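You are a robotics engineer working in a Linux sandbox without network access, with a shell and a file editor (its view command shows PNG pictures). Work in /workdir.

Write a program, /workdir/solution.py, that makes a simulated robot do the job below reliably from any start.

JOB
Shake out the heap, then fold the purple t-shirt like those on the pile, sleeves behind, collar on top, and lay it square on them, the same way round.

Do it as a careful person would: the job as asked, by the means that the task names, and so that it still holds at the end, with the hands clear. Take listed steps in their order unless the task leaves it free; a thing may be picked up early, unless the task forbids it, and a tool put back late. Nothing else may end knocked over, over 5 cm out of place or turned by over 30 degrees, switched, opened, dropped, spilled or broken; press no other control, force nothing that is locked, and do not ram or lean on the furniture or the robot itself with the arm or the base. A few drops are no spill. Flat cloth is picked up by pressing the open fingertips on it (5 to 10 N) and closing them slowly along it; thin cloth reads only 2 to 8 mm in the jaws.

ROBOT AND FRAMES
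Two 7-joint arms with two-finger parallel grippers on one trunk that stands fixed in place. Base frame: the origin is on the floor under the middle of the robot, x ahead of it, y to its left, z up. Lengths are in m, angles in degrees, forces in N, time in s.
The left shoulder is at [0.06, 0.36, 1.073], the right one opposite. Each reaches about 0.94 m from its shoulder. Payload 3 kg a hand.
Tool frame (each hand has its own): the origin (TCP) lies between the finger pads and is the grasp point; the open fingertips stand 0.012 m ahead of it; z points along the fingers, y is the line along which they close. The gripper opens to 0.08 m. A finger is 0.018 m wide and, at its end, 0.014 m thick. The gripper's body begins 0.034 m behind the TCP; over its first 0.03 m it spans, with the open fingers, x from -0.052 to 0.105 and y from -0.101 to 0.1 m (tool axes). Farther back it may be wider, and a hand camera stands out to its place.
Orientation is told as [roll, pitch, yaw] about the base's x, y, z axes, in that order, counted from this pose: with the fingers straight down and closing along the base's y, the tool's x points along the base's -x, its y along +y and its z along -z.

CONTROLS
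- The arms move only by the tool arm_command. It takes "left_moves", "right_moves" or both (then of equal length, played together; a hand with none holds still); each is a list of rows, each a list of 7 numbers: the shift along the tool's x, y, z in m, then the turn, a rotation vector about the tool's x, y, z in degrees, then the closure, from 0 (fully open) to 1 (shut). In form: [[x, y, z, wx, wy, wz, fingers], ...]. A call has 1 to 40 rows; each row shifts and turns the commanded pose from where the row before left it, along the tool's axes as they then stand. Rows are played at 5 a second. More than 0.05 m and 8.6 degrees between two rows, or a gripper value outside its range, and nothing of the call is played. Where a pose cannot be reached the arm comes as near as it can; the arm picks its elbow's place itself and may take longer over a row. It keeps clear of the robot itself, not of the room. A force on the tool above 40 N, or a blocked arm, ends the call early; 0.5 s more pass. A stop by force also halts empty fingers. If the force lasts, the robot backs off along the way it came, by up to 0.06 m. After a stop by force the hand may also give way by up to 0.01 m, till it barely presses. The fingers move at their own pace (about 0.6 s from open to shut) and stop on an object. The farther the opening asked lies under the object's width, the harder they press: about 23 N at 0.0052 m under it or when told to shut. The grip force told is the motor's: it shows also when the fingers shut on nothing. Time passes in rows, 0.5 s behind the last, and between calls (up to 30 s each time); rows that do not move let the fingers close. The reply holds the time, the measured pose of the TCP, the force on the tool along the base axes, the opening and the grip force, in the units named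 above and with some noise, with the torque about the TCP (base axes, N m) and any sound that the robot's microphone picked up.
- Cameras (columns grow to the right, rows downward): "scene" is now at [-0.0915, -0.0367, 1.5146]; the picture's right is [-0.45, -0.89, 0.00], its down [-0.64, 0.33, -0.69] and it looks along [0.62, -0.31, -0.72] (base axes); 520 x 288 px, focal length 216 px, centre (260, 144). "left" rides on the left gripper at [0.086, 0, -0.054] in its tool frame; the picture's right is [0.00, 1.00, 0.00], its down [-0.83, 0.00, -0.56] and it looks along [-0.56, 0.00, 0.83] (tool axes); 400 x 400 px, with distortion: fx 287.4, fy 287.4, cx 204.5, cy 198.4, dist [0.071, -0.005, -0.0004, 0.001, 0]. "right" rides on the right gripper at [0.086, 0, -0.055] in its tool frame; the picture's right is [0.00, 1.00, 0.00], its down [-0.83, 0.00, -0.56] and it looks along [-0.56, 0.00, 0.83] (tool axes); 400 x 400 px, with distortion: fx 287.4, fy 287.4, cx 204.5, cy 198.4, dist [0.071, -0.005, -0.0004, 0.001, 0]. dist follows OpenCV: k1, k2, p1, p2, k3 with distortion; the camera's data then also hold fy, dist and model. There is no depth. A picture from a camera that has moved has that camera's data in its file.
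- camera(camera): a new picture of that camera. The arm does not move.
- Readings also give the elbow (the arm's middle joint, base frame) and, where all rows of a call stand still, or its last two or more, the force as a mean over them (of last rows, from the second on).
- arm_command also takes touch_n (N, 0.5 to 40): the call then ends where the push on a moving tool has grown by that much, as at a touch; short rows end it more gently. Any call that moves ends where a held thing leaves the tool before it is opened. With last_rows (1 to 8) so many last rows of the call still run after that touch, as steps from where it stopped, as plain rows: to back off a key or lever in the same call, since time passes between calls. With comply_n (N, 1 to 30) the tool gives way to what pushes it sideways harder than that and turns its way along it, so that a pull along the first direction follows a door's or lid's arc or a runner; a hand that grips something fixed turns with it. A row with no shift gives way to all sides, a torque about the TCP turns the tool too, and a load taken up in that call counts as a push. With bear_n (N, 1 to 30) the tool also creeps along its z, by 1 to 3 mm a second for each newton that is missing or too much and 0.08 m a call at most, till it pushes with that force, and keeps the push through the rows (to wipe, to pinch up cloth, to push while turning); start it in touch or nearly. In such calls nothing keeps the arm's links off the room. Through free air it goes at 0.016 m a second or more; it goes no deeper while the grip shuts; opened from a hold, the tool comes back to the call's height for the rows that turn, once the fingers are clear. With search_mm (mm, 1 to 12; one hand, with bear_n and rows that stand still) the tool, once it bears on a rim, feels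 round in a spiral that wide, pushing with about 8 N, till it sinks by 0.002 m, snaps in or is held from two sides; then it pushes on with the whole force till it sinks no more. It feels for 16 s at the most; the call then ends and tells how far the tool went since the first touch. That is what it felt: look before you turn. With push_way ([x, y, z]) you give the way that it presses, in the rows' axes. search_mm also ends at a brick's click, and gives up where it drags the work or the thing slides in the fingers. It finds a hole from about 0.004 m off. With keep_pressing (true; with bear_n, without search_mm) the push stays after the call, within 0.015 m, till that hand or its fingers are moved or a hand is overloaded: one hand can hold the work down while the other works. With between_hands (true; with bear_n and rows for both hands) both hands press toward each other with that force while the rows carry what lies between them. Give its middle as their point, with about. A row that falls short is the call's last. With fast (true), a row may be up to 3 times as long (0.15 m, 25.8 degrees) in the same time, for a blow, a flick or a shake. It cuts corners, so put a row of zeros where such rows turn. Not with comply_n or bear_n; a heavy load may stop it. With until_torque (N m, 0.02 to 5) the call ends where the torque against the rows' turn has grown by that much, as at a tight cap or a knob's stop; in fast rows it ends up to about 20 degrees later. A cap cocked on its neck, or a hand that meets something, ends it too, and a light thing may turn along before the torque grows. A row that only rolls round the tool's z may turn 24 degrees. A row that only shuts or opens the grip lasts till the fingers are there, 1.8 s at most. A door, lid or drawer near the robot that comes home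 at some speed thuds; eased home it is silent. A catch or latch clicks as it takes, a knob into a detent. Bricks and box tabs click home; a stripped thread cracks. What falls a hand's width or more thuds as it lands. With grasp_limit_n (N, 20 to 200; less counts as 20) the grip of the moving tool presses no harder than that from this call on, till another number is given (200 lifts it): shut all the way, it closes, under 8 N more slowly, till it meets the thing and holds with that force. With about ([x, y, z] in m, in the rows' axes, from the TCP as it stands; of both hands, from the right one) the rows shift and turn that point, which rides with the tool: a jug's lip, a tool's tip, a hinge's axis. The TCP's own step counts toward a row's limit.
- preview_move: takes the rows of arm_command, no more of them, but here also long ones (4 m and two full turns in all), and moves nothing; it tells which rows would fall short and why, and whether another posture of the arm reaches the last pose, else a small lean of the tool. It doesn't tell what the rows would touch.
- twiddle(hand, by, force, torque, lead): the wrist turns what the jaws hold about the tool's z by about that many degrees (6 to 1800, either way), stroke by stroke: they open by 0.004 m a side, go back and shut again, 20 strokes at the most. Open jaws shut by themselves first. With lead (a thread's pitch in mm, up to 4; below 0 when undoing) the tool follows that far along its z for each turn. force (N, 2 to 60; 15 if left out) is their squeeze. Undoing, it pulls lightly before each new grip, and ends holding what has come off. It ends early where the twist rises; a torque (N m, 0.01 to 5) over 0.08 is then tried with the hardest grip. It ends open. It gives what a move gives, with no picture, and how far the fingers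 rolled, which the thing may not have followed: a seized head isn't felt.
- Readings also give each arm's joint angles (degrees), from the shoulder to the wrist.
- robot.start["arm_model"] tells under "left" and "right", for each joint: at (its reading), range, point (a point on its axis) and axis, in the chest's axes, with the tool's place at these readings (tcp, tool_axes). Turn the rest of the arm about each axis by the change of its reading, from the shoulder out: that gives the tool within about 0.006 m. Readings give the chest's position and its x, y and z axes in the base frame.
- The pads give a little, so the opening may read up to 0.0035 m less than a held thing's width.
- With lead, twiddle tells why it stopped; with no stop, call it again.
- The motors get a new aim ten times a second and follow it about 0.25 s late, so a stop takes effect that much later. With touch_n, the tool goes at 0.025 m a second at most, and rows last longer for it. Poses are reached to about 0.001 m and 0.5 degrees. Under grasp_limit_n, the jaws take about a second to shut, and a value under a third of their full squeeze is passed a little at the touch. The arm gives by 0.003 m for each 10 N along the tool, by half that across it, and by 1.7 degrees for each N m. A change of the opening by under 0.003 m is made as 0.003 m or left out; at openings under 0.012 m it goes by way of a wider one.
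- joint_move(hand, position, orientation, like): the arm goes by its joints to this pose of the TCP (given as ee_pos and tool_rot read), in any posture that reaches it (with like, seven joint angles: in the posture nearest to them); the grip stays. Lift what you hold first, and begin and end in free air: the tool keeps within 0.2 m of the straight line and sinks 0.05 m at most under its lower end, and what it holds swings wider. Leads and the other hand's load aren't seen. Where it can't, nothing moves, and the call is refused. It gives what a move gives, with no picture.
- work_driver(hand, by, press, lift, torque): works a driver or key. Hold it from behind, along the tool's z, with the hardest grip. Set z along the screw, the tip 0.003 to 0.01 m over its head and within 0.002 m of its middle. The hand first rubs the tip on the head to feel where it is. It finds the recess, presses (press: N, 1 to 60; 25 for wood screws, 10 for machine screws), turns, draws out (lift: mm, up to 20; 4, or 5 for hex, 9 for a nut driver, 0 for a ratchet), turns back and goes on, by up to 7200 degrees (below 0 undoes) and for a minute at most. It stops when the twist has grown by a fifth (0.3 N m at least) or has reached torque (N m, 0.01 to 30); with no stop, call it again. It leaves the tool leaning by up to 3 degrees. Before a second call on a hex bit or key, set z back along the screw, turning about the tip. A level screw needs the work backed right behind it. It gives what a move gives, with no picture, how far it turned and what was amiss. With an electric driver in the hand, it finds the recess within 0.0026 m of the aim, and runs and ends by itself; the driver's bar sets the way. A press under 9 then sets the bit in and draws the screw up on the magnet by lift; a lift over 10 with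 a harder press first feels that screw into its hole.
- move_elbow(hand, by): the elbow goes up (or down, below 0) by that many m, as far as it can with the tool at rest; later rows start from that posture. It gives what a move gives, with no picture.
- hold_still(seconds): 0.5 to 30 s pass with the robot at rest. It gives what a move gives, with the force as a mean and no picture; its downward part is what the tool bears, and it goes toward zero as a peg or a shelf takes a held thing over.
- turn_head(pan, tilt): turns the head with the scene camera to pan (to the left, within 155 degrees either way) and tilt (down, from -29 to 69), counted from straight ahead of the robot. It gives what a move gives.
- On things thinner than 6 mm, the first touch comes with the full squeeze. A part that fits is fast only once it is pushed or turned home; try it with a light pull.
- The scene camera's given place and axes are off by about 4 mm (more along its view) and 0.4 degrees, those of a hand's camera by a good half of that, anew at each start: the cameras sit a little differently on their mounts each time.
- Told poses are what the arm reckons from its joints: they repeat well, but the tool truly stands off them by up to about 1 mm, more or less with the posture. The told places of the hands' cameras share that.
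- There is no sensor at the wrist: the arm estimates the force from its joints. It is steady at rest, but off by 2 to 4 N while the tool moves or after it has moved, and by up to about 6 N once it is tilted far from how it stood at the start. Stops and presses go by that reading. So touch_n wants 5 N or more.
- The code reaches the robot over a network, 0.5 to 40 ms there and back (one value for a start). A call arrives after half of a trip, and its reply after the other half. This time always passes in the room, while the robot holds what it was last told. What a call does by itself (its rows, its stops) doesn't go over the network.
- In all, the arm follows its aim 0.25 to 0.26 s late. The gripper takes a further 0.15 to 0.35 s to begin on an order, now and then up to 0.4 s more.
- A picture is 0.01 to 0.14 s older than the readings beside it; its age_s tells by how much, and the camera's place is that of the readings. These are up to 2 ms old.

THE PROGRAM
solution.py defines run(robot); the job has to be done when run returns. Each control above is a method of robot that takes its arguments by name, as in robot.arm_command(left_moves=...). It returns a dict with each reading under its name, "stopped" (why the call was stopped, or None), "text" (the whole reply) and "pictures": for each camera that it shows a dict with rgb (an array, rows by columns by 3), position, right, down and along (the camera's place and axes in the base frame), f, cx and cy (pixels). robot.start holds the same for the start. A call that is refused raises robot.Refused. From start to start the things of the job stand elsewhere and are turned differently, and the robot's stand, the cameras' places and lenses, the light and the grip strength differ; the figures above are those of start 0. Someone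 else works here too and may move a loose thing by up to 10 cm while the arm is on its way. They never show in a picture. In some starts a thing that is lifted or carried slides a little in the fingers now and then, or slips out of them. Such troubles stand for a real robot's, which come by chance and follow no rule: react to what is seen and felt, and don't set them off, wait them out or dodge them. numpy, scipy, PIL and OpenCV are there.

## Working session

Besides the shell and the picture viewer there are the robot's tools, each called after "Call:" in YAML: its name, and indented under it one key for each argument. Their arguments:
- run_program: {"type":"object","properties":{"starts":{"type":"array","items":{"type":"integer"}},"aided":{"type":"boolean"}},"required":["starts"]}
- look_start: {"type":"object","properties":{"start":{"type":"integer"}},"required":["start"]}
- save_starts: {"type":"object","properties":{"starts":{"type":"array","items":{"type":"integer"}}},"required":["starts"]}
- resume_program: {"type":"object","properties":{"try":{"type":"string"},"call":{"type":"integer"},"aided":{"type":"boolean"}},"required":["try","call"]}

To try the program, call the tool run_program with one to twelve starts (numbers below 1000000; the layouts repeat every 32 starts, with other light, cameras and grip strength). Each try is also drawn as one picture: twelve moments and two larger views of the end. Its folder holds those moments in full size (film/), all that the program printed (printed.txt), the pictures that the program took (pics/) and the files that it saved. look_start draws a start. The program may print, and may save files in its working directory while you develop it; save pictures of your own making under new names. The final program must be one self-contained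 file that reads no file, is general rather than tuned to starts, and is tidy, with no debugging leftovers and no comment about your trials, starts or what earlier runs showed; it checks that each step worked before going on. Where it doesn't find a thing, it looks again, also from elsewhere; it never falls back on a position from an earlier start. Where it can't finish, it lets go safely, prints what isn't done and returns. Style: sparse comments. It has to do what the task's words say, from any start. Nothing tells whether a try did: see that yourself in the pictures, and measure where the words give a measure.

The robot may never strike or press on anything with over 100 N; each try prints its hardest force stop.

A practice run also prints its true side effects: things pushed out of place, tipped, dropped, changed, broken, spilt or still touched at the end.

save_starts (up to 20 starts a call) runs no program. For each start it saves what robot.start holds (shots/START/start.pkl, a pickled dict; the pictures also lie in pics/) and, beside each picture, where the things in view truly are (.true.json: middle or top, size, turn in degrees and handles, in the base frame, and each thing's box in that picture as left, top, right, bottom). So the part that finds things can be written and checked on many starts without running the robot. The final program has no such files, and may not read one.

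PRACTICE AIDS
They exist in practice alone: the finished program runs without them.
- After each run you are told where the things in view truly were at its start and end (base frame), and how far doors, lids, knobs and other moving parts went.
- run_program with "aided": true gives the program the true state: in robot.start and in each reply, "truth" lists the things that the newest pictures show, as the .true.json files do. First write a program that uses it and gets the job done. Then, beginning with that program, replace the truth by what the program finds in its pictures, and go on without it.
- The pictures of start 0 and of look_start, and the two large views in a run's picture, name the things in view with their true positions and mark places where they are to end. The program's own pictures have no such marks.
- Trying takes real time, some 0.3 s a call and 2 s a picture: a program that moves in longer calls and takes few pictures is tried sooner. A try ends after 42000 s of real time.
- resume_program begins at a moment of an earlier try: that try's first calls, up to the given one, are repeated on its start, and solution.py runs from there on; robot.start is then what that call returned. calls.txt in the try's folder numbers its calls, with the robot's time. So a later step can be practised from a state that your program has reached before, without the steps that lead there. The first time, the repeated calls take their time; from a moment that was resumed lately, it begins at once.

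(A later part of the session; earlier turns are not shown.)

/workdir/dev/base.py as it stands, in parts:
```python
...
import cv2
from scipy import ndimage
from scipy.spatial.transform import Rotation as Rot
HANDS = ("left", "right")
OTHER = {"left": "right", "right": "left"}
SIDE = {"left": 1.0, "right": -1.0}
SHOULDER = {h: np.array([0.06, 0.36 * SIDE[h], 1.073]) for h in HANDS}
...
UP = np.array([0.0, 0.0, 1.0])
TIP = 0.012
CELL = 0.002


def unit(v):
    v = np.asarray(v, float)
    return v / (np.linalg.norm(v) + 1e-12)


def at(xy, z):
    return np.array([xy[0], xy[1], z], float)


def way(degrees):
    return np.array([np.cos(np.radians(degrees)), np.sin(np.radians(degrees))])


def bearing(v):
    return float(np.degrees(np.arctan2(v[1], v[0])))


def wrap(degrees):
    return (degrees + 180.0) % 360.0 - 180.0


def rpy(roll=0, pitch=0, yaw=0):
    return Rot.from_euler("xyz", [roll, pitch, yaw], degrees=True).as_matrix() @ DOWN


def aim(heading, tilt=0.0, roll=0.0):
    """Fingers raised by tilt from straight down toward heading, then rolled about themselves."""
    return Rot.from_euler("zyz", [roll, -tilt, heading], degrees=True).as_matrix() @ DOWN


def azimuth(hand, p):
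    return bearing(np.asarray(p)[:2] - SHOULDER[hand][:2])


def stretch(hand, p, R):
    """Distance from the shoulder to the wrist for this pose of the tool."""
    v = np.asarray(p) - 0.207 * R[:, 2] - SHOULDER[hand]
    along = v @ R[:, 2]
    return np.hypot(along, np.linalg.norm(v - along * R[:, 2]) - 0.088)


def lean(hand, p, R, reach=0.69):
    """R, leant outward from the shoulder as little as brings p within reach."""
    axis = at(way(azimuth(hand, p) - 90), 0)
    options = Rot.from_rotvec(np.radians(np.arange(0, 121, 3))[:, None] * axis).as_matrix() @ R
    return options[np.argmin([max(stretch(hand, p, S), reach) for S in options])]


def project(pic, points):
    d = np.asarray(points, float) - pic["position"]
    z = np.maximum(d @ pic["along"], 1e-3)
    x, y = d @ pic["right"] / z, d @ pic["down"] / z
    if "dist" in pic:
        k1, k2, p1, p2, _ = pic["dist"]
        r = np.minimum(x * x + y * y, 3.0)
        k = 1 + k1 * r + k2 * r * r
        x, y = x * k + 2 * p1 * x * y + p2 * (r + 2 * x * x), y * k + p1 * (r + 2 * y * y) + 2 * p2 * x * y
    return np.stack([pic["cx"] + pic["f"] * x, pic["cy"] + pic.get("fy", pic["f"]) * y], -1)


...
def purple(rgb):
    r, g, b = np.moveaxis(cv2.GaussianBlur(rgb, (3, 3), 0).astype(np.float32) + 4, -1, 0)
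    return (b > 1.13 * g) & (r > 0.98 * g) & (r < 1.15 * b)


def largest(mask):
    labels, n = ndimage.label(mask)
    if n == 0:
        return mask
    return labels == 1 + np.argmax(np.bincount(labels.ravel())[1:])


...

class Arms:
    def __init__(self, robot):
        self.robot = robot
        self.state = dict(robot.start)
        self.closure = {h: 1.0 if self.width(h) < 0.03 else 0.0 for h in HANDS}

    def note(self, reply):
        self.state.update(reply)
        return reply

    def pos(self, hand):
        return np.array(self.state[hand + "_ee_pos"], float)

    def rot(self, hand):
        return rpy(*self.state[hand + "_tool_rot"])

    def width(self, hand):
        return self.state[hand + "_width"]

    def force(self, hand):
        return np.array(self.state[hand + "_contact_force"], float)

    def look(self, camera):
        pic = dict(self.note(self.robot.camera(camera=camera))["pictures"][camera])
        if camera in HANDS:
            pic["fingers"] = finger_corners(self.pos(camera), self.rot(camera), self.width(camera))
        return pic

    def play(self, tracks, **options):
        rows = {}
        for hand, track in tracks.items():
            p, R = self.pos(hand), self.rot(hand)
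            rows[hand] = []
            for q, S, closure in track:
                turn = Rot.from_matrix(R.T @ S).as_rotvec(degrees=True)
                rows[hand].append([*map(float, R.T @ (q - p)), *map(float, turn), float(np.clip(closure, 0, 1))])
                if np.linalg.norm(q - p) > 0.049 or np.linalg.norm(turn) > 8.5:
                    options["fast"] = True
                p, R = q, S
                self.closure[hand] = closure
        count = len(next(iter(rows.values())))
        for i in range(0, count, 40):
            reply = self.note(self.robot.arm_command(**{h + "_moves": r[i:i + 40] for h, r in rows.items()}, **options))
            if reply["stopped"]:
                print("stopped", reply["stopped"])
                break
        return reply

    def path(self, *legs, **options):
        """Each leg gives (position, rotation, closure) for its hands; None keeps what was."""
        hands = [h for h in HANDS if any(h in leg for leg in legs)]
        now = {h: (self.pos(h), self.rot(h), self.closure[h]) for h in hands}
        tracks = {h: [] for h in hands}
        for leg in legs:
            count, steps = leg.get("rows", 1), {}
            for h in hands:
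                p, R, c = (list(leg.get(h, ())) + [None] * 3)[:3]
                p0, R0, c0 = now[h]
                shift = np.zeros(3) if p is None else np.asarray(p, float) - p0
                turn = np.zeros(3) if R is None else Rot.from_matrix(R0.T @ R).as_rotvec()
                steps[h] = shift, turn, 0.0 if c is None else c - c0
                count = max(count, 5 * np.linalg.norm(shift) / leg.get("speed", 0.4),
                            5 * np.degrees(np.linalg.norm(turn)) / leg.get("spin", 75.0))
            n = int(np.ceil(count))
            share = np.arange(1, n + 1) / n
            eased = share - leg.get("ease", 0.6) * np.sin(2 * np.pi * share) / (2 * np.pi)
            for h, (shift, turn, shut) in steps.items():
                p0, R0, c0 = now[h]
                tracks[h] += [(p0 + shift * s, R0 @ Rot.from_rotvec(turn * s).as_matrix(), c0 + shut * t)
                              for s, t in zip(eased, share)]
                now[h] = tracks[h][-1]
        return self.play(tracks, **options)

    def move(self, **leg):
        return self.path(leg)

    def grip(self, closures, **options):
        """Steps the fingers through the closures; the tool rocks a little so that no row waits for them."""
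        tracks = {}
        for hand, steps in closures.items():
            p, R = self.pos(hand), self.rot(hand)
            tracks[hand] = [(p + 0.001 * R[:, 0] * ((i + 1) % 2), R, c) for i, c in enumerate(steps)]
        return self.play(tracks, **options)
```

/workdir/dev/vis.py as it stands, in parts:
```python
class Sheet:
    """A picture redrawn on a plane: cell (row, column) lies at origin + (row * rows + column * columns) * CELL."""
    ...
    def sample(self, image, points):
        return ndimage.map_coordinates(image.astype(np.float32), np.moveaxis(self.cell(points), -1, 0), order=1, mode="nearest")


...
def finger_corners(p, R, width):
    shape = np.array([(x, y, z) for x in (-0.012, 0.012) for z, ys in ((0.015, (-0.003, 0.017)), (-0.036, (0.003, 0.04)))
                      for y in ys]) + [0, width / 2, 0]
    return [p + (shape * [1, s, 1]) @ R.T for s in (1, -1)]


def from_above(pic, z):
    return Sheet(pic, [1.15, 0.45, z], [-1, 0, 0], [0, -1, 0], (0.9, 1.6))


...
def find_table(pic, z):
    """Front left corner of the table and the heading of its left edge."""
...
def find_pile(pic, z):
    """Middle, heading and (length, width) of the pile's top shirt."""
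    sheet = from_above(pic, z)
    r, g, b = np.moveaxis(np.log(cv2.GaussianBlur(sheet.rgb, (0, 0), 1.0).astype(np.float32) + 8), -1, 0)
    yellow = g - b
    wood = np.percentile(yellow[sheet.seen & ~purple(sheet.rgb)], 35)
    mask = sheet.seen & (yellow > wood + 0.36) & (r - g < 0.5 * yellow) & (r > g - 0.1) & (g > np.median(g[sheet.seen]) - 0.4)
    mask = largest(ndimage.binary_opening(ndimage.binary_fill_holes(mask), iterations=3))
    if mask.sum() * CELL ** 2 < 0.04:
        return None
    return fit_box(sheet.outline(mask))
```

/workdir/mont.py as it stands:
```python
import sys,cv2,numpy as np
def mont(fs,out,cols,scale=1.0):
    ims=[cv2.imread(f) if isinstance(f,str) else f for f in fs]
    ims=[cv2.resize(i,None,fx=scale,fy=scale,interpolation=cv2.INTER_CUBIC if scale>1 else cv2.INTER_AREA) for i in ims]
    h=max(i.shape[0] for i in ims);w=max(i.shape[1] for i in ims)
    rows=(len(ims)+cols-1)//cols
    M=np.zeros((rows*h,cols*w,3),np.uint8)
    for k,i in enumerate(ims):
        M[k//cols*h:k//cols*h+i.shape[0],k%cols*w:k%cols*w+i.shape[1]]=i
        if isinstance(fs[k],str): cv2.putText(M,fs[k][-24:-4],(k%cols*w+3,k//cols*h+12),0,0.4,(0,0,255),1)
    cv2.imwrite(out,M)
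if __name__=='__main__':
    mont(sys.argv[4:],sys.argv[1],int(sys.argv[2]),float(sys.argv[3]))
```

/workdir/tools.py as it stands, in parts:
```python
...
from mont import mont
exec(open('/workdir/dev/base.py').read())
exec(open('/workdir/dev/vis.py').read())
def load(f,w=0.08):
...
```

View /tmp/a.png

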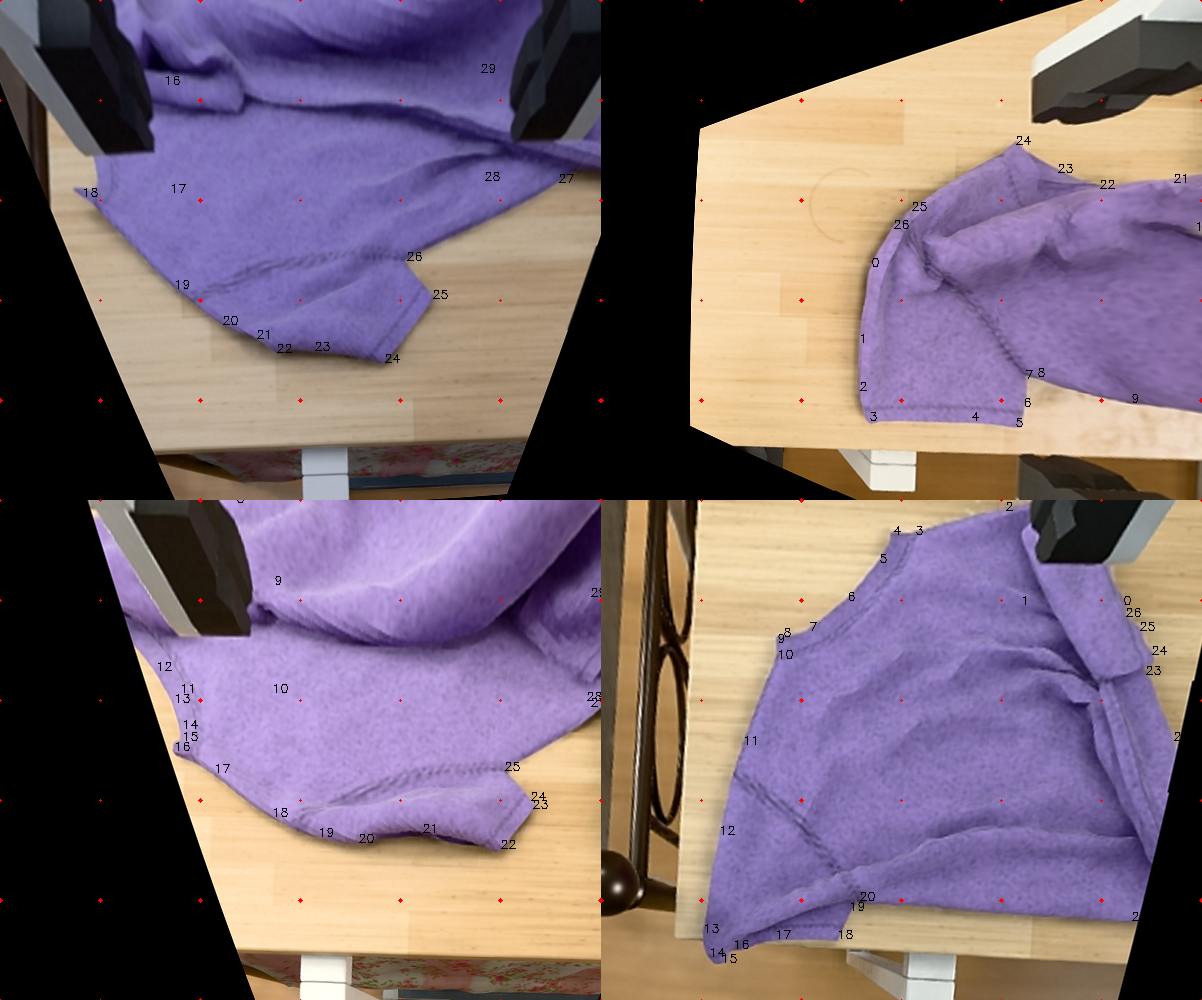

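```bash
cd /workdir && cp dev/base.py dev/base_old.py && python3 - <<'E'
s=open('dev/base.py').read()
i=s.index('class Arms:')
head=s[:i].replace('from scipy import ndimage','from scipy import ndimage, optimize')
head=head.replace('''CELL = 0.002
''','''CELL = 0.002
REACH = 0.695
PALM = np.array([(x, y, -0.034) for x, side in ((-0.052, 0.03), (0.0, 0.105), (0.105, 0.025)) for y in (-side, side)])


class Trouble(Exception):
    pass
''')
a=head.index('def lean('); b=head.index('def project(')
head=head[:a]+'''def lean(hand, p, R):
    """R, leant outward from the shoulder as little as brings p within reach."""
    axis = at(way(azimuth(hand, p) - 90), 0)
    options = Rot.from_rotvec(np.radians(np.arange(0, 100, 3))[:, None] * axis).as_matrix() @ R
    return min(options, key=lambda S: max(stretch(hand, p, S), REACH))


def wrist_turn(hand, p, heading):
    """How far this heading turns the last joint from the middle of its range."""
    return wrap(heading - azimuth(hand, p) + 45 * SIDE[hand])


def to_angles(hand, p, R):
    """The swing of the fingers from straight down (two numbers) and their heading, unwrapped for the wrist."""
    swing = unit(np.cross(-UP, R[:, 2])) * np.degrees(np.arccos(np.clip(-R[2, 2], -1, 1)))
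    heading = bearing(-Rot.from_rotvec(-swing, degrees=True).apply(R[:, 0]))
    return at(swing, wrist_turn(hand, p, heading) + azimuth(hand, p) - 45 * SIDE[hand])


def from_angles(angles):
    return Rot.from_rotvec(at(angles, 0), degrees=True).as_matrix() @ aim(angles[2])


class Frame:
    """Level axes: the first runs along heading, the second to the right of it."""

    def __init__(self, origin, heading):
        self.origin, self.heading = np.asarray(origin, float)[:2], heading
        self.axes = np.array([way(heading), way(heading - 90)])

    def place(self, points):
        return self.origin + np.asarray(points, float) @ self.axes

    def local(self, points):
        return (np.asarray(points, float)[..., :2] - self.origin) @ self.axes.T


'''+head[b:]
open('dev/base.py','w').write(head+'''class Arms:
    def __init__(self, robot):
        self.robot = robot
        self.state = dict(robot.start)
        self.closure = {h: 1.0 if self.width(h) < 0.025 else 1 - self.width(h) / 0.08 for h in HANDS}

    def note(self, reply):
        self.state.update(reply)
        return reply

    def pos(self, hand):
        return np.array(self.state[hand + "_ee_pos"], float)

    def rot(self, hand):
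        return rpy(*self.state[hand + "_tool_rot"])

    def width(self, hand):
        return self.state[hand + "_width"]

    def force(self, hand):
        return np.array(self.state[hand + "_contact_force"], float)

    def look(self, camera):
        pic = dict(self.note(self.robot.camera(camera=camera))["pictures"][camera])
        if camera in HANDS:
            pic["fingers"] = finger_corners(self.pos(camera), self.rot(camera), self.width(camera))
        return pic

    def play(self, tracks, **options):
        """Plays a list of (position, rotation, closure) for each hand, five a second, and checks the arrival."""
        rows = {}
        for hand, track in tracks.items():
            p, R = self.pos(hand), self.rot(hand)
            rows[hand] = []
            for q, S, closure in track:
                turn = Rot.from_matrix(R.T @ S).as_rotvec(degrees=True)
                rows[hand].append([*map(float, R.T @ (q - p)), *map(float, turn), float(np.clip(closure, 0, 1))])
                if np.linalg.norm(q - p) > 0.049 or np.linalg.norm(turn) > 8.5:
                    options["fast"] = True
                p, R = q, S
                self.closure[hand] = closure
        for i in range(0, len(next(iter(rows.values()))), 40):
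            reply = self.note(self.robot.arm_command(**{h + "_moves": r[i:i + 40] for h, r in rows.items()}, **options))
            if "touch_n" in options:
                return reply
            if reply["stopped"]:
                raise Trouble(reply["stopped"])
            for hand, track in tracks.items():
                miss = self.pos(hand) - track[:i + 40][-1][0]
                if np.linalg.norm(miss) > (0.05 if "bear_n" in options else 0.025):
                    raise Trouble(f"the {hand} hand fell short")
        return reply

    def path(self, *legs, **options):
        """Each leg gives (position, rotation, closure) for its hands; what is left out stays."""
        hands = [h for h in HANDS if any(h in leg for leg in legs)]
        now = {h: (self.pos(h), self.rot(h), self.closure[h]) for h in hands}
        tracks = {h: [] for h in hands}
        for leg in legs:
            count, ends = leg.get("rows", 1), {}
            for h in hands:
                goal = [old if new is None else new for old, new in zip(now[h], [*leg.get(h, ()), None, None, None])]
                ends[h] = [np.r_[p, to_angles(h, p, R), c] for p, R, c in (now[h], goal)]
                change = ends[h][1] - ends[h][0]
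                count = max(count, 5 * np.linalg.norm(change[:3]) / leg.get("speed", 0.4),
                            5 * np.linalg.norm(change[3:6]) / leg.get("spin", 75.0))
            share = np.linspace(0, 1, int(np.ceil(count)) + 1)[1:]
            eased = share - leg.get("ease", 0.6) * np.sin(2 * np.pi * share) / (2 * np.pi)
            for h, (first, last) in ends.items():
                tracks[h] += [(v[:3], from_angles(v[3:6]), v[6]) for v in first + eased[:, None] * (last - first)]
                now[h] = tracks[h][-1]
        return self.play(tracks, **options)

    def move(self, **leg):
        return self.path(leg)

    def grip(self, hands, closures, **options):
        """Steps the fingers through the closures; the tool rocks a little so that no row waits for them."""
        return self.play({h: [(self.pos(h) + 0.001 * self.rot(h)[:, 0] * ((i + 1) % 2), self.rot(h), c)
                              for i, c in enumerate(closures)] for h in hands}, **options)
''')
E
cat > dev/shirt.py <<'E'


# The flat shirt, as (across from its middle line, up from its hem).
HEM, CUFF = np.array([0.24, 0.0]), np.array([0.36, 0.51])
HALF = np.array([HEM, (0.245, 0.42), (0.28, 0.385), CUFF, (0.29, 0.58), (0.21, 0.63), (0.08, 0.70), (0.04, 0.68)])
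PATTERN = np.vstack([HALF, HALF[::-1] * [-1, 1]])
RIM = np.vstack([np.linspace(p, q, int(np.linalg.norm(q - p) / 0.02), endpoint=False)
                 for p, q in zip(PATTERN, np.roll(PATTERN, -1, 0))])
CORNERS = [(c * [s, 1], unit(inward) * [s, 1]) for c, inward in ((HEM, (-1, 1)), (CUFF, (-1, 0))) for s in (1, -1)]


def upright(pic, a, b):
    """The picture on the upright plane through a and b; columns run from a toward b."""
    along = unit(at(b - a, 0))
    return Sheet(pic, (a + b) / 2 - 0.55 * along, -UP, along, (0.9, 1.1))


def cloth(sheet):
    mask = largest(ndimage.binary_opening(purple(sheet.rgb) & sheet.seen, iterations=2))
    if mask.sum() * CELL ** 2 < 0.003:
        raise Trouble("the shirt is not in view")
    return mask


def best_corner(sheet, merit):
    """The point of the shirt's outline, and the way inward there, that merit(points, inward, sharpness) likes best."""
    mask = ndimage.binary_fill_holes(cloth(sheet))
    points = sheet.outline(mask)[:, :2]
    points = points[sheet.sample(ndimage.binary_erosion(sheet.seen, iterations=6), points) > 0.5]
    if not len(points):
        raise Trouble("no edge of the shirt is in view")
    soft = cv2.GaussianBlur(mask.astype(np.float32), (0, 0), 0.016 / CELL)
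    inward = np.stack([sheet.sample(g, points) for g in np.gradient(soft)], -1) @ sheet.axes[:, :2]
    inward /= np.linalg.norm(inward, axis=1, keepdims=True) + 1e-9
    best = np.argmax(merit(points, inward, 2 - 4 * sheet.sample(soft, points)))
    return points[best], inward[best]


def drape(a, b, points):
    """Pattern points as (along, signed depth) when the shirt hangs from a and b; what lies beyond a hand droops."""
    along, depth = Frame((a + b) / 2, bearing(b - a)).local(points).T
    beyond = np.maximum(abs(along) - np.linalg.norm(b - a) / 2, 0)
    return np.stack([along - 0.7 * beyond * np.sign(along), np.copysign(np.hypot(depth, 0.95 * beyond), depth)], -1)


def find_hold(mask, span):
    """The pattern points whose drape is most like the hanging outline, and the share that agrees."""
    seen = cv2.resize(mask.astype(np.float32), (110, 90), interpolation=cv2.INTER_AREA) > 0.5
    gaps = np.linalg.norm(RIM[:, None] - RIM, axis=2) - span
    best = (RIM[0], RIM[1], 0.0)
    for i, j in np.argwhere((gaps > -0.01) & (gaps < 0.11) & (RIM[:, :1] >= 0)):
        both = np.zeros((184, 110), np.uint8)
        cv2.fillPoly(both, [np.round(drape(RIM[i], RIM[j], RIM) * 100 + [54.5, 91.5]).astype(np.int32)], 1)
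        shape = (both[93:183] | both[90:0:-1]) > 0
        share = np.count_nonzero(shape & seen) / np.count_nonzero(shape | seen)
        if share > best[2]:
            best = (RIM[i], RIM[j], share)
    return best


def hangs_free(a, b, corner):
    along, depth = drape(a, b, corner)
    other_layer = drape(a, b, RIM).astype(np.float32)
    return abs(depth) > 0.25 and cv2.pointPolygonTest(other_layer, (float(along), float(-depth)), True) < -0.03


def by_its_side(a, b):
    """Whether the shirt hangs by one side, hem to the left, with the other hem corner and cuff free."""
    side = np.sign(a[0])
    return abs(a[0]) > HEM[0] - 0.1 and a[1] < 0.12 and b[0] * side > 0.05 and b[1] > 0.42


def regrasps(a, b):
    """The shortest list of (hand, corner) that ends with the shirt held by its side."""
    front = [(a, b, [])]
    for a, b, steps in front:
        if by_its_side(a, b):
            return steps
        for corner in sorted(CORNERS, key=lambda c: -abs(drape(a, b, c[0])[1])):
            for hand, hold in (("left", (corner[0], b)), ("right", (a, corner[0]))):
                if len(steps) < 3 and np.linalg.norm(hold[0] - hold[1]) > 0.3 and hangs_free(a, b, corner[0]):
                    front.append((*hold, steps + [(hand, corner)]))
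    raise Trouble("no corner hangs free")


def fit_pattern(sheet, mask, guess, rim):
    """The frame near guess that puts these pattern points on the outline, and each one's distance outside it."""
    outside = (ndimage.distance_transform_edt(~mask) - ndimage.distance_transform_edt(mask)) * CELL

    def frame(v):
        return Frame(guess.origin + v[:2], guess.heading + 100 * v[2])

    def misses(v):
        return sheet.sample(outside, frame(v).place(rim))

    fits = [optimize.least_squares(misses, v, loss="cauchy", f_scale=0.005, diff_step=None, max_nfev=30)
            for v in ([0, 0, 0], [0.04, 0, 0], [0, 0.04, 0], [0, -0.04, 0])]
    best = min(fits, key=lambda fit: fit.cost)
    return frame(best.x), best.fun
E
cat > dev/job.py <<'E'


class Job(Arms):
    def spot(self, depth, across, height):
        return at(self.table.place([depth, across]), self.top + height)

    def pose(self, hand, p, heading, tilt=0.0):
        R = lean(hand, p, aim(heading, tilt))
        return at(p, max(p[2], self.top + 0.015 - (PALM @ R[2]).min())), R

    def rest(self, hand):
        return self.spot(0.02, 0.3 - 0.38 * SIDE[hand], 0.3), aim(-50 * SIDE[hand]), 0.0

    def pair(self, depth, across, height, span, tilt=25):
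        return {h: self.pose(h, self.spot(depth, across - SIDE[h] * span / 2, height), self.table.heading - 60 * SIDE[h], tilt)
                for h in HANDS}

    def view(self, *hands, height=0.004):
        """The table as these hands' cameras show it, each place taken from the nearest that sees it."""
        sheets = [from_above(self.look(h), self.top + height) for h in hands]
        sheet = sheets[0]
        places = sheet.place(np.moveaxis(np.indices(sheet.seen.shape), 0, -1))
        far = [np.linalg.norm(places - self.pos(h), axis=-1) + 9 * ~s.seen for h, s in zip(hands, sheets)]
        sheet.rgb = np.choose(np.argmin(far, 0)[..., None], [s.rgb for s in sheets])
        sheet.seen = (np.min(far, 0) < 9) & (self.table.local(places)[..., 0] < 0.57)
        return sheet

    def overview(self, left=0.12, right=0.52):
        self.move(**{h: (self.spot(0.1, across, 0.38), aim(self.table.heading, -15), 0.0) for h, across in zip(HANDS, (left, right))})
        return self.view(*HANDS)

    def survey(self):
        self.top = 0.745
        self.move(left=([0.45, 0.04, 1.2], aim(0, -15)), right=([0.58, -0.64, 1.2], aim(0, -15)))
        left, right = self.look("left"), self.look("right")
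        self.table = Frame(*find_table(left, self.top))
        self.move(left=(self.spot(0.08, 0.1, 0.04), aim(0)))
        self.path(dict(left=(self.spot(0.08, 0.1, -0.01),), speed=0.012, ease=0), touch_n=5)
        self.top = self.pos("left")[2] - TIP - 0.0007 + 0.0003 * self.force("left")[2]
        self.table = Frame(*find_table(left, self.top))
        self.home, self.size = find_pile(right, self.top + 0.036)
        self.note(self.robot.turn_head(pan=-12, tilt=28))
        self.move(left=(self.pos("left") + UP * 0.12,))
        dbg("survey", self.top, self.table, self.home, self.size)  #D

    def stance(self, hand, point, heading, freedom=30):
        """The rotation for a pinch: closing across heading as nearly as reach allows, both fingertips level."""
        p = at(point, self.top + TIP)

        def cost(option):
            flip, turn, tilt = option
            return (2000 * max(stretch(hand, p, aim(heading + flip + turn, tilt)) - REACH, 0) + abs(turn) / 3 + abs(tilt) / 4
                    + flip / 12 + 3 * max(abs(wrist_turn(hand, p, heading + flip + turn)) - 138, 0))

        flip, turn, tilt = min(((f, t, s) for f in (0, 180) for t in range(-freedom, freedom + 1, 15)
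                                for s in range(-36, 19, 6)), key=cost)
        return aim(heading + flip + turn, tilt)

    def pinch(self, goals, opening=0.055, height=0.0):
        """Presses the open fingertips down and closes them along the cloth; goals gives each hand (point, rotation)."""
        closure = 1 - opening / 0.08
        low = {h: at(p, self.top + height + 0.009 * abs(R[2, 0])) - TIP * R[:, 2] for h, (p, R) in goals.items()}
        self.path({h: (low[h] + UP * 0.07, R, closure) for h, (_, R) in goals.items()},
                  {h: (low[h] + UP * 0.005,) for h in goals} | {"speed": 0.12})
        self.grip(goals, [closure, closure, *np.arange(closure, 0.85, 0.09), 1, 1, 1], bear_n=7)
        for h in goals: self.look(h)  #D
        self.check(*goals)

    def check(self, *hands):
        for hand in hands:
            if self.width(hand) < 0.001:
                raise Trouble(f"the {hand} hand holds nothing")

    def release(self, *hands, rise=0.08):
        self.path({h: (self.pos(h) + UP * 0.002, None, 0.5) for h in hands},
                  {h: (self.pos(h) + UP * 0.01,) for h in hands} | {"rows": 3, "ease": 0},
                  {h: (self.pos(h) + UP * rise,) for h in hands} | {"speed": 0.2})

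    def shake(self, hand):
        """Lifts the shirt by one hand, shakes it and tells how far it hangs down."""
        top = self.spot(0.16, 0.29 + 0.17 * SIDE[hand], 0.84)
        jolts = [{hand: (top - UP * dip,), "speed": 0.6, "ease": 0} for dip in (0.11, 0, 0.11, 0)]
        self.path({hand: (self.pos(hand) + UP * 0.15,), "ease": 0.2},
                  {hand: self.pose(hand, top, azimuth(hand, top), 40), OTHER[hand]: self.rest(OTHER[hand])}, *jolts, {"rows": 2})
        self.check(hand)
        p = self.pos(hand)
        sheet = upright(self.look("scene"), p + [0, 0.1, 0], p - [0, 0.1, 0])
        return p[2] - sheet.points(cloth(sheet))[:, 2].min()

    def take_tail(self, hold):
        """Shakes the shirt, trails its lowest end on the table and pinches that with the other hand."""
        free, side = OTHER[hold], SIDE[hold]
        length = self.shake(hold)
        dbg("length", length)  #D
        toward = self.table.heading + 90 * side
        start, end = self.spot(0.16, 0.29 + 0.17 * side, length + 0.06), self.spot(0.16, 0.29 - 0.25 * side, max(length - 0.21, 0.15))
        self.path({hold: self.pose(hold, start, azimuth(hold, start), 30)},
                  {hold: self.pose(hold, end, azimuth(hold, end), 20), "speed": 0.25,
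                   free: (self.spot(0.16, 0.29 + 0.14 * side, 0.24), aim(toward, -8))})
        tip, inward = best_corner(self.view(free), lambda p, inward, sharp: 0.025 * sharp - p @ way(toward))
        heading = toward + np.clip(wrap(bearing(inward) - toward), -45, 45)
        self.pinch({free: (tip + 0.02 * inward, self.stance(free, tip, heading, 45))})

    def pick_up(self):
        """From any lie to a hold by two far ends."""
        sheet = self.overview()
        middle = sheet.points(cloth(sheet))[:, :2].mean(0)

        def merit(p, inward, sharp):
            depth, across = self.table.local(p).T
            handy = (np.linalg.norm(p - SHOULDER["right"][:2], axis=1) < 0.78) & (depth > 0.02) & (across > 0.1)
            clear = (abs(self.home.local(p)) > self.size / 2 + 0.06).any(1)
            return np.linalg.norm(p - middle, axis=1) + 0.04 * sharp + handy + clear

        tip, inward = best_corner(sheet, merit)
        self.move(left=self.rest("left"))
        self.pinch({"right": (tip + 0.028 * inward, self.stance("right", tip, bearing(inward)))}, opening=0.07, height=0.006)
        self.take_tail("right")
        self.release("right", rise=0.03)
        self.take_tail("left")

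    def spread(self, span, widest=0.8):
        """Holds the shirt up, draws it taut, shakes it and tells where on the pattern it is held."""
        low = min(HANDS, key=lambda h: self.pos(h)[2])
        lift = [{h: (self.pos(h) + UP * 0.12,) for h in HANDS if self.pos(h)[2] < self.pos(low)[2] + 0.05} | {"ease": 0.2}]
        jolts = [self.pair(0.1, 0.3, height, span) | {"speed": 0.6, "ease": 0} for height in (0.6, 0.7)]
        self.path(*lift, self.pair(0.1, 0.3, 0.7, span), *jolts, {"rows": 2})
        while True:
            self.check(*HANDS)
            sheet = upright(self.look("scene"), self.pos("left"), self.pos("right"))
            mask = cloth(sheet)
            sag = np.argmax(mask[:, 265:285].any(1)) * CELL
            pull = (self.force("left") - self.force("right")) @ self.table.axes[1] / 2
            dbg("spread", span, sag, pull)  #D
            if sag < 0.008 or pull > 3.5 or span > widest - 0.005:
                break
            span = min(max(np.hypot(span, 2 * sag), span + 0.02), widest)
            self.path(self.pair(0.1, 0.3, 0.7, span) | {"speed": 0.15, "rows": 3})
        whole = ndimage.binary_fill_holes(mask)
        a, b, share = find_hold(whole, span)
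        printed = np.count_nonzero(whole & ~mask) * CELL ** 2
        dbg("hold", a, b, share, printed)  #D
        if share < 0.6:
            raise Trouble("the shirt is still tangled")
        return a, b, printed > 0.002

    def regrasp(self, a, b, hand, corner):
        """Trails the shirt onto the table and moves one hand over to a corner that hangs free."""
        span = np.linalg.norm(self.pos("left") - self.pos("right"))
        (along, depth), further = drape(a, b, [corner[0], corner[0] + 0.02 * corner[1]])
        expected = unit([abs(depth) - abs(further[1]), further[0] - along]) @ self.table.axes
        across = np.clip(0.3 - 0.06 * SIDE[hand] - along, span / 2 - 0.06, 0.72 - span / 2)
        self.path(self.pair(-0.03, across, abs(depth) + 0.1, span), self.pair(-0.03, across, abs(depth) - 0.05, span) | {"speed": 0.25},
                  self.pair(0.37, across, max(abs(depth) - 0.2, 0.1), span, 10) | {"speed": 0.25})
        self.look("scene")  #D
        self.release(hand, rise=0.04)
        self.move(**{hand: (self.spot(0.03, across + along - 0.03 * SIDE[hand], 0.27), aim(self.table.heading, -12), 0.0)})
        goal = self.table.place([0.08, across + along])
        tip, inward = best_corner(self.view(hand), lambda p, inward, sharp:
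                                  0.06 * sharp + 0.06 * inward @ expected - np.linalg.norm(p - goal, axis=1) / 2 - 0.4 * p[:, 0])
        dbg("regrasp", hand, corner[0], goal, tip, self.table.local(tip))  #D
        point = tip + 0.02 * inward
        point += self.table.axes[0] * max(0.015 - self.table.local(point)[0], 0)
        self.pinch({hand: (point, self.stance(hand, point, np.clip(bearing(inward), -45, 45), 45))})
        return np.linalg.norm(corner[0] - (b if hand == "left" else a)) - 0.035

    def open_out(self):
        """Ends with the shirt hanging flat by one side, its hem in the left hand."""
        self.pick_up()
        a, b, printed = self.spread(min(np.linalg.norm(self.pos("left") - self.pos("right")), 0.7))
        for _ in range(5):
            steps = regrasps(a, b)
            if not steps:
                return a, b, printed
            span = self.regrasp(a, b, *steps[0])
            a, b, printed = self.spread(span - 0.07, span)
        raise Trouble("the shirt did not open out")

    def flap(self, shirt, held, line, outward, upward, height=0.0, **pace):
        """A leg with the held points outward of the fold line and above it, in shares of their distance from it."""
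        return {h: self.pose(h, at(shirt.place([line + outward * (u - line), v]), self.top + height + upward * abs(u - line)),
                             shirt.heading - 20 * SIDE[h]) for h, (u, v) in held.items()} | pace

    def fold_over(self, shirt, held, line):
        self.path(self.flap(shirt, held, line, 0.0, 0.9, 0.005, speed=0.2, ease=0.2),
                  self.flap(shirt, held, line, -0.6, 0.5, 0.015, speed=0.15, ease=0),
                  self.flap(shirt, held, line, -0.97, 0.0, 0.025, speed=0.12, ease=0.3))
        self.look("scene")  #D

    def lay_out(self, a, b, fold):
        """Draws the shirt over the table's front edge until it lies flat, and folds the held side in if asked."""
        margin = next(m for m in np.arange(0.02, 0.3, 0.01)
                      if np.linalg.norm(self.table.place([0.29, m + 0.015]) - SHOULDER["right"][:2]) < 0.86)
        shirt = Frame(self.table.place([HEM[0] + 0.03, margin]), self.table.heading + 3)
        held = {"left": abs(a) + [-0.015, 0.02], "right": abs(b) - [0.02, 0.005]}
        line = self.size[1] / 2
        held["right"][1] = held["left"][1] + np.sqrt(np.sum((self.pos("left") - self.pos("right")) ** 2) - (held["right"][0] - held["left"][0]) ** 2)

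        def hanging(height):
            return {h: self.pose(h, at(shirt.place([-HEM[0] - 0.07, v]), self.top + height + u), shirt.heading - 50 * SIDE[h], 10)
                    for h, (u, v) in held.items()}

        self.path(hanging(CUFF[0] + 0.03) | {"speed": 0.2}, hanging(HEM[0] - 0.1) | {"speed": 0.3},
                  self.flap(shirt, held, line, 0.0, 1.5, 0.05, speed=0.22))
        self.look("scene")  #D
        if fold:
            self.fold_over(shirt, held, line)
        else:
            self.path(self.flap(shirt, held, line, 0.0, 0.2, 0.05, speed=0.25))
        self.release(*HANDS)
        return shirt

    def near_side(self, guess):
        """Looks at the laid shirt: its frame, the points to take its near side by, and whether it lies well."""
        sheet = self.overview()
        mask = ndimage.binary_fill_holes(cloth(sheet))
        line = self.size[1] / 2
        body = RIM[(RIM[:, 0] < 0.09) & (RIM[:, 0] > -HEM[0] - 0.01) & (abs(RIM[:, 1] - 0.42) > 0.05)]
        shirt, misses = fit_pattern(sheet, mask, guess, body)
        outline = shirt.local(sheet.outline(mask))
        crease = [outline[abs(outline[:, 1] - v) < 0.02, 0].max(initial=0) for v in np.arange(0.05, 0.65, 0.05)]
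        held = {}
        for hand, corner, inward in (("left", HEM * [-1, 1], unit([1, 1])), ("right", CUFF * [-1, 1], unit([1, -0.3]))):
            inner = shirt.local(sheet.points(ndimage.binary_erosion(mask, iterations=9)))
            inner = inner[(self.table.local(shirt.place(inner)) > [0.02, 0.025]).all(1)]
            held[hand] = inner[np.argmin((inner - corner) @ inward + 0.3 * np.linalg.norm(inner - corner, axis=1))]
        dbg("flat", guess, shirt, np.mean(abs(misses) < 0.012), crease, held)  #D
        return shirt, held, np.mean(abs(misses) < 0.015) > 0.7 and np.abs(np.array(crease) - line).max() < 0.03

    def make_strip(self):
        """Ends with the shirt face down, both sides and sleeves folded onto its back."""
        a, b, printed = self.open_out()
        for _ in range(4):
            shirt, held, good = self.near_side(self.lay_out(a, b, not printed))
            self.pinch({h: (shirt.place(held[h]), self.stance(h, shirt.place(held[h]), shirt.heading + turn, 0))
                        for h, turn in (("left", 50), ("right", 0))}, opening=0.045)
            if good and not printed:
                break
            span = np.linalg.norm(held["left"] - held["right"]) - 0.02
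            a, b, printed = self.spread(span, span)
            a, b = abs(held["left"]) - [-0.015, 0.02], abs(held["right"]) + [0.02, 0.005]
        else:
            raise Trouble("the shirt would not lie flat")
        line = -self.size[1] / 2
        held["left"] += [0.01, 0]
        pull = max(self.table.local(shirt.place([line, 0]))[0] - 0.025, 0)
        shirt = Frame(shirt.place([-pull, 0]), shirt.heading)
        self.path({h: (self.pos(h) + UP * 0.045,) for h in HANDS} | {"speed": 0.12}, self.flap(shirt, held, line, 0.85, 0.0, 0.07, speed=0.12))
        self.look("scene")  #D
        self.fold_over(shirt, held, line)
        self.release(*HANDS)
        return shirt

    def end_corners(self, sheet, shirt, end):
        """Points just inside the near and the far corner at the hem's end (-1) or the collar's (1)."""
        inner = shirt.local(sheet.points(ndimage.distance_transform_edt(ndimage.binary_fill_holes(cloth(sheet))) * CELL > 0.018))
        return {h: inner[np.argmax(inner @ [-SIDE[h], end])] for h in HANDS}

    def fold_across(self, shirt):
        """Draws the strip to the left by its hem and lays the hem on the shoulders."""
        sheet = self.overview()
        hem, shoulders = self.end_corners(sheet, shirt, -1), self.end_corners(sheet, shirt, 1)
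        dbg("strip", hem, shoulders)  #D
        headings = {"left": shirt.heading + 50, "right": shirt.heading + 45}
        self.pinch({h: (shirt.place(hem[h]), self.stance(h, shirt.place(hem[h]), headings[h], 15)) for h in HANDS})
        headings = {"left": shirt.heading, "right": to_angles("right", self.pos("right"), self.rot("right"))[2]}
        length = np.mean([shoulders[h][1] - hem[h][1] for h in HANDS])
        end = shirt.local([0.6, -0.17])[1]

        def leg(back, height, **pace):
            return {h: self.pose(h, at(shirt.place([hem[h][0], end - back * length]), self.top + 0.03 + height * length), headings[h])
                    for h in HANDS} | pace

        self.path({h: (self.pos(h) + UP * 0.06,) for h in HANDS} | {"speed": 0.12, "ease": 0.2}, leg(0.56, 0.58, speed=0.18))
        self.check(*HANDS)
        self.look("scene")  #D
        self.path(leg(0.5, 0.44, speed=0.2, ease=0.2), leg(0.22, 0.24, speed=0.2, ease=0), leg(0, 0, speed=0.15, ease=0.3))
        self.look("scene")  #D
        self.release(*HANDS)

    def find_pile(self, near):
        self.move(right=(at(near.origin - [0.08, 0], self.top + 0.42), aim(0, -18), 0.0))
        found = find_pile(self.look("right"), self.top + 0.036)
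        if found is None:
            raise Trouble("the pile is not in view")
        dbg("pile", *found)  #D
        return found[0]

    def push(self, pile, goal):
        """One push on a side of the pile, along an arc toward goal; tells where it should then lie."""
        turn = wrap(goal.heading - pile.heading)
        shift = Frame(pile.origin, pile.heading + turn / 2).local(goal.origin)
        sides = [(0, 1), (1, 1), (1, -1)]
        axis, sign = max(sides, key=lambda s: shift[s[0]] * s[1] * (1 + s[0]))
        run = abs(shift[axis])
        shift[1 - axis] = np.clip(shift[1 - axis], -0.25 * run, 0.25 * run)
        turn = np.clip(turn, -250 * run, 250 * run)
        contact = np.zeros(2)
        contact[axis] = -sign * (self.size[axis] / 2 + 0.016)
        contact[1 - axis] = np.clip(sign * (1 - 2 * axis) * 0.02 * np.radians(turn) / run - abs(contact[axis]) * shift[1 - axis] / run,
                                    0.075 - self.size[1 - axis] / 2, self.size[1 - axis] / 2 - 0.075)
        normal = sign * np.eye(2)[axis]

        def along(share):
            return Frame(Frame(pile.origin, pile.heading + share * turn / 2).place(share * shift), pile.heading + share * turn)

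        def leg(share, gap, height, **pace):
            frame = along(share)
            heading = frame.heading + (90 if axis else 0)
            return {"right": (at(frame.place(contact - gap * normal), self.top + TIP + height), aim(heading), 0.0)} | pace

        if stretch("right", *leg(0, 0.025, 0.01)["right"][:2]) > REACH + 0.01:
            return self.draw_closer(pile)
        self.path(leg(0, 0.025, 0.08), leg(0, 0.025, 0.008, speed=0.12), leg(0, 0, 0.008, speed=0.06, ease=0),
                  *[leg(share, 0, 0.008, speed=0.12, ease=0) for share in (0.25, 0.5, 0.75, 1)],
                  leg(1, 0.025, 0.008, speed=0.1), leg(1, 0.03, 0.1))
        return along(1)

    def draw_closer(self, pile):
        p = at(pile.origin, self.top + 0.04 + TIP)
        step = -0.07 * at(way(azimuth("right", p) - 25), 0)
        self.path({"right": (p + UP * 0.05, aim(azimuth("right", p), 12), 0.0)}, {"right": (p + UP * 0.004,), "speed": 0.1})
        self.path({"right": (p,), "rows": 4}, {"right": (p + step,), "speed": 0.08}, bear_n=6)
        self.move(right=(self.pos("right") + UP * 0.06,))
        return Frame(pile.origin + step[:2], pile.heading)

    def lay_legs(self, pile, span, length):
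        """Hand places that lay the hanging packet on the pile, fold first."""
        end = self.size[0] / 2 - 0.045
        return [{h: at(pile.place([end - back, -SIDE[h] * span / 2]), self.top + 0.065 + height) for h in HANDS}
                for back, height in ((length + 0.03, length + 0.01), (0.45 * length, 0.5 * length), (0, 0))]

    def handy_place(self, packet):
        """Where the pile is in reach of both hands, safely on the table and clear of the packet."""
        def cost(pile):
            first, _, last = [leg["left"] for leg in self.lay_legs(pile, 0.24, 0.3)]
            reach = max(np.linalg.norm(p - SHOULDER["left"]) for p in (first, last))
            return reach + 0.0005 * pile.heading + 0.01 * max(-66 - azimuth("left", first), 0)

        options = []
        for heading in range(15, 50, 5):
            for depth in np.arange(0.12, 0.22, 0.02):
                places = (Frame(self.table.place([depth, across]), heading) for across in np.arange(0.4, 1.2, 0.01))
                options.append(next(p for p in places if (abs(p.local(packet)) > self.size / 2 + 0.025).any(1).all()))
        dbg("handy", min(map(cost, options)), min(options, key=cost))  #D
        return min(options, key=cost)

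    def stack(self, shirt):
        self.move(left=(self.spot(0.1, self.table.local([0.6, 0.0])[1], 0.38), aim(0, -15), 0.0), right=self.rest("right"))
        sheet = self.view("left", height=0.01)
        goal = self.handy_place(sheet.outline(cloth(sheet)))
        pile = self.home = self.find_pile(self.home)
        for _ in range(6):
            if np.linalg.norm(pile.origin - goal.origin) < 0.02:
                break
            pile = self.find_pile(self.push(pile, goal))
        sheet = self.view("left", height=0.01)
        corners = self.end_corners(sheet, shirt, 1)
        dbg("packet", corners, self.end_corners(sheet, shirt, -1))  #D
        span, length = np.linalg.norm(corners["left"] - corners["right"]) - 0.01, 0.3
        self.move(left=(at(shirt.place(corners["left"]), self.top + 0.12), aim(-45, 15)))
        self.pinch({"left": (shirt.place(corners["left"]), aim(shirt.heading + 20, 0)),
                    "right": (shirt.place(corners["right"]), aim(shirt.heading + 135, 0))})
        turns = {"left": -70, "right": 45}
        lifted = {h: self.pose(h, at(shirt.place(corners[h] - [0, 0.06]), self.top + length + 0.08), shirt.heading + 90 + turns[h]) for h in HANDS}
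        legs = [{h: self.pose(h, leg[h], pile.heading + turns[h]) for h in HANDS} for leg in self.lay_legs(pile, span, length)]
        self.path(lifted | {"speed": 0.2}, legs[0] | {"speed": 0.2})
        self.check(*HANDS)
        self.look("scene")  #D
        self.path(legs[1] | {"speed": 0.15, "ease": 0.2}, legs[2] | {"speed": 0.12, "ease": 0.3})
        self.look("scene")  #D
        self.release(*HANDS)
        self.move(left=self.rest("left"), right=(at(pile.origin - [0.05, 0], self.top + 0.42), aim(0, -18), 0.0))
        self.look("right")
        for _ in range(3):
            if np.linalg.norm(pile.origin - self.home.origin) < 0.02:
                break
            pile = self.push(pile, self.home)
        self.move(right=(at(pile.origin - [0.08, 0], self.top + 0.42), aim(0, -18), 0.0))
        self.look("right")


def run(robot):
    job = Job(robot)
    job.survey()
    try:
        for attempt in range(2):
            try:
                shirt = job.make_strip()
                break
            except Trouble as trouble:
                print("again:", trouble)
                if attempt or job.state["time"] > 60: raise
                job.release(*HANDS)
        job.fold_across(shirt)
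        job.stack(shirt)
    except Trouble as trouble:
        print("not done:", trouble)
        job.look("scene")
E
sed -i 's/    return fit_box(sheet.outline(mask))/    middle, heading, size = fit_box(sheet.outline(mask))\n    return Frame(middle, heading), size/' dev/vis.py
cat > dev/dbg.py <<'E'


import sys, time
LOG = open("trace.txt", "w")
def _f(x):
    if isinstance(x, Frame): return "Frame(%s,%.1f)" % (_f(x.origin), x.heading)
    if isinstance(x, dict): return "{" + ",".join("%s:%s" % (k, _f(v)) for k, v in x.items()) + "}"
    if isinstance(x, (list, tuple, np.ndarray)): return "[" + ",".join(map(_f, x)) + "]"
    return "%.4g" % round(x, 4) if isinstance(x, (float, np.floating)) else str(x)
def dbg(*a):
    print("#", *map(_f, a), file=LOG, flush=True)
_note = Arms.note
CALLS = [0]
def _noted(self, reply):
    _note(self, reply); CALLS[0] += 1
    f, names = sys._getframe(1), []
    while f and f.f_code.co_name != "run":
        if f.f_code.co_name not in ("play", "path", "move", "<listcomp>"): names.append(f.f_code.co_name)
        f = f.f_back
    s = self.state
    if reply.get("pictures") and names[0] == "look":
        print("%d %.1f %s %s" % (CALLS[0], s["time"], "<".join(names[:3]), list(reply["pictures"])), file=LOG)
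        for x in reply.get("truth", []):
            if "purple" in x["name"]: print("    T", _f(x.get("own_corners")), _f(x.get("neck")), x.get("lies_open"), "C", _f(x.get("corners")), x.get("top_z"), {k: v for k, v in x.items() if k not in ("name", "centre", "corners", "top_z", "own_corners", "lies_open", "neck", "box")} or "", file=LOG)
            if "folded" in x["name"] and names[1] in ("find_pile", "stack"): print("    P", x["name"][7], x["centre"], x["yaw"] + 90, file=LOG)
    else:
        print("%d %.1f %s" % (CALLS[0], s["time"], "<".join(names[:3])), reply.get("stopped") or "", file=LOG)
        for h in HANDS:
            print("    " + h[0], _f(s[h + "_ee_pos"]), _f(np.round(s[h + "_tool_rot"])), "F", _f(s[h + "_contact_force"]), "w", s[h + "_width"], s[h + "_grip_force"], "q", _f(np.round(s[h + "_joint angles"])), file=LOG)
        for l in s["text"].split("\n"):
            if l and not l.startswith(("left_", "right_", "chest", "head", "time", "taken")): print("    !", l, file=LOG)
    LOG.flush()
    return reply
Arms.note = _noted
E
cat > build.sh <<'E'
#!/bin/bash
cd /workdir
if [ "$1" = final ]; then cat dev/base.py dev/vis.py dev/shirt.py dev/job.py | grep -v '#D$' > solution.py
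else cat dev/base.py dev/vis.py dev/shirt.py dev/job.py dev/dbg.py $1 > solution.py; fi
python3 -m py_compile solution.py
E
chmod +x build.sh; ./build.sh; echo "exec(open('/workdir/dev/shirt.py').read())" >> tools.py; python3 -c "
import json;print(json.load(open('/workdir/runs/008_start4/pics/034_scene.json')))"
```

```text
{'position': [-0.0728, -0.0163, 1.5437], 'right': [-0.175, -0.9846, 0.0], 'down': [-0.4483, 0.0797, -0.8903], 'along': [0.8766, -0.1558, -0.4553], 'f': 232.1, 'cx': 260.0, 'cy': 144.0, 'age_s': 0.098}
```

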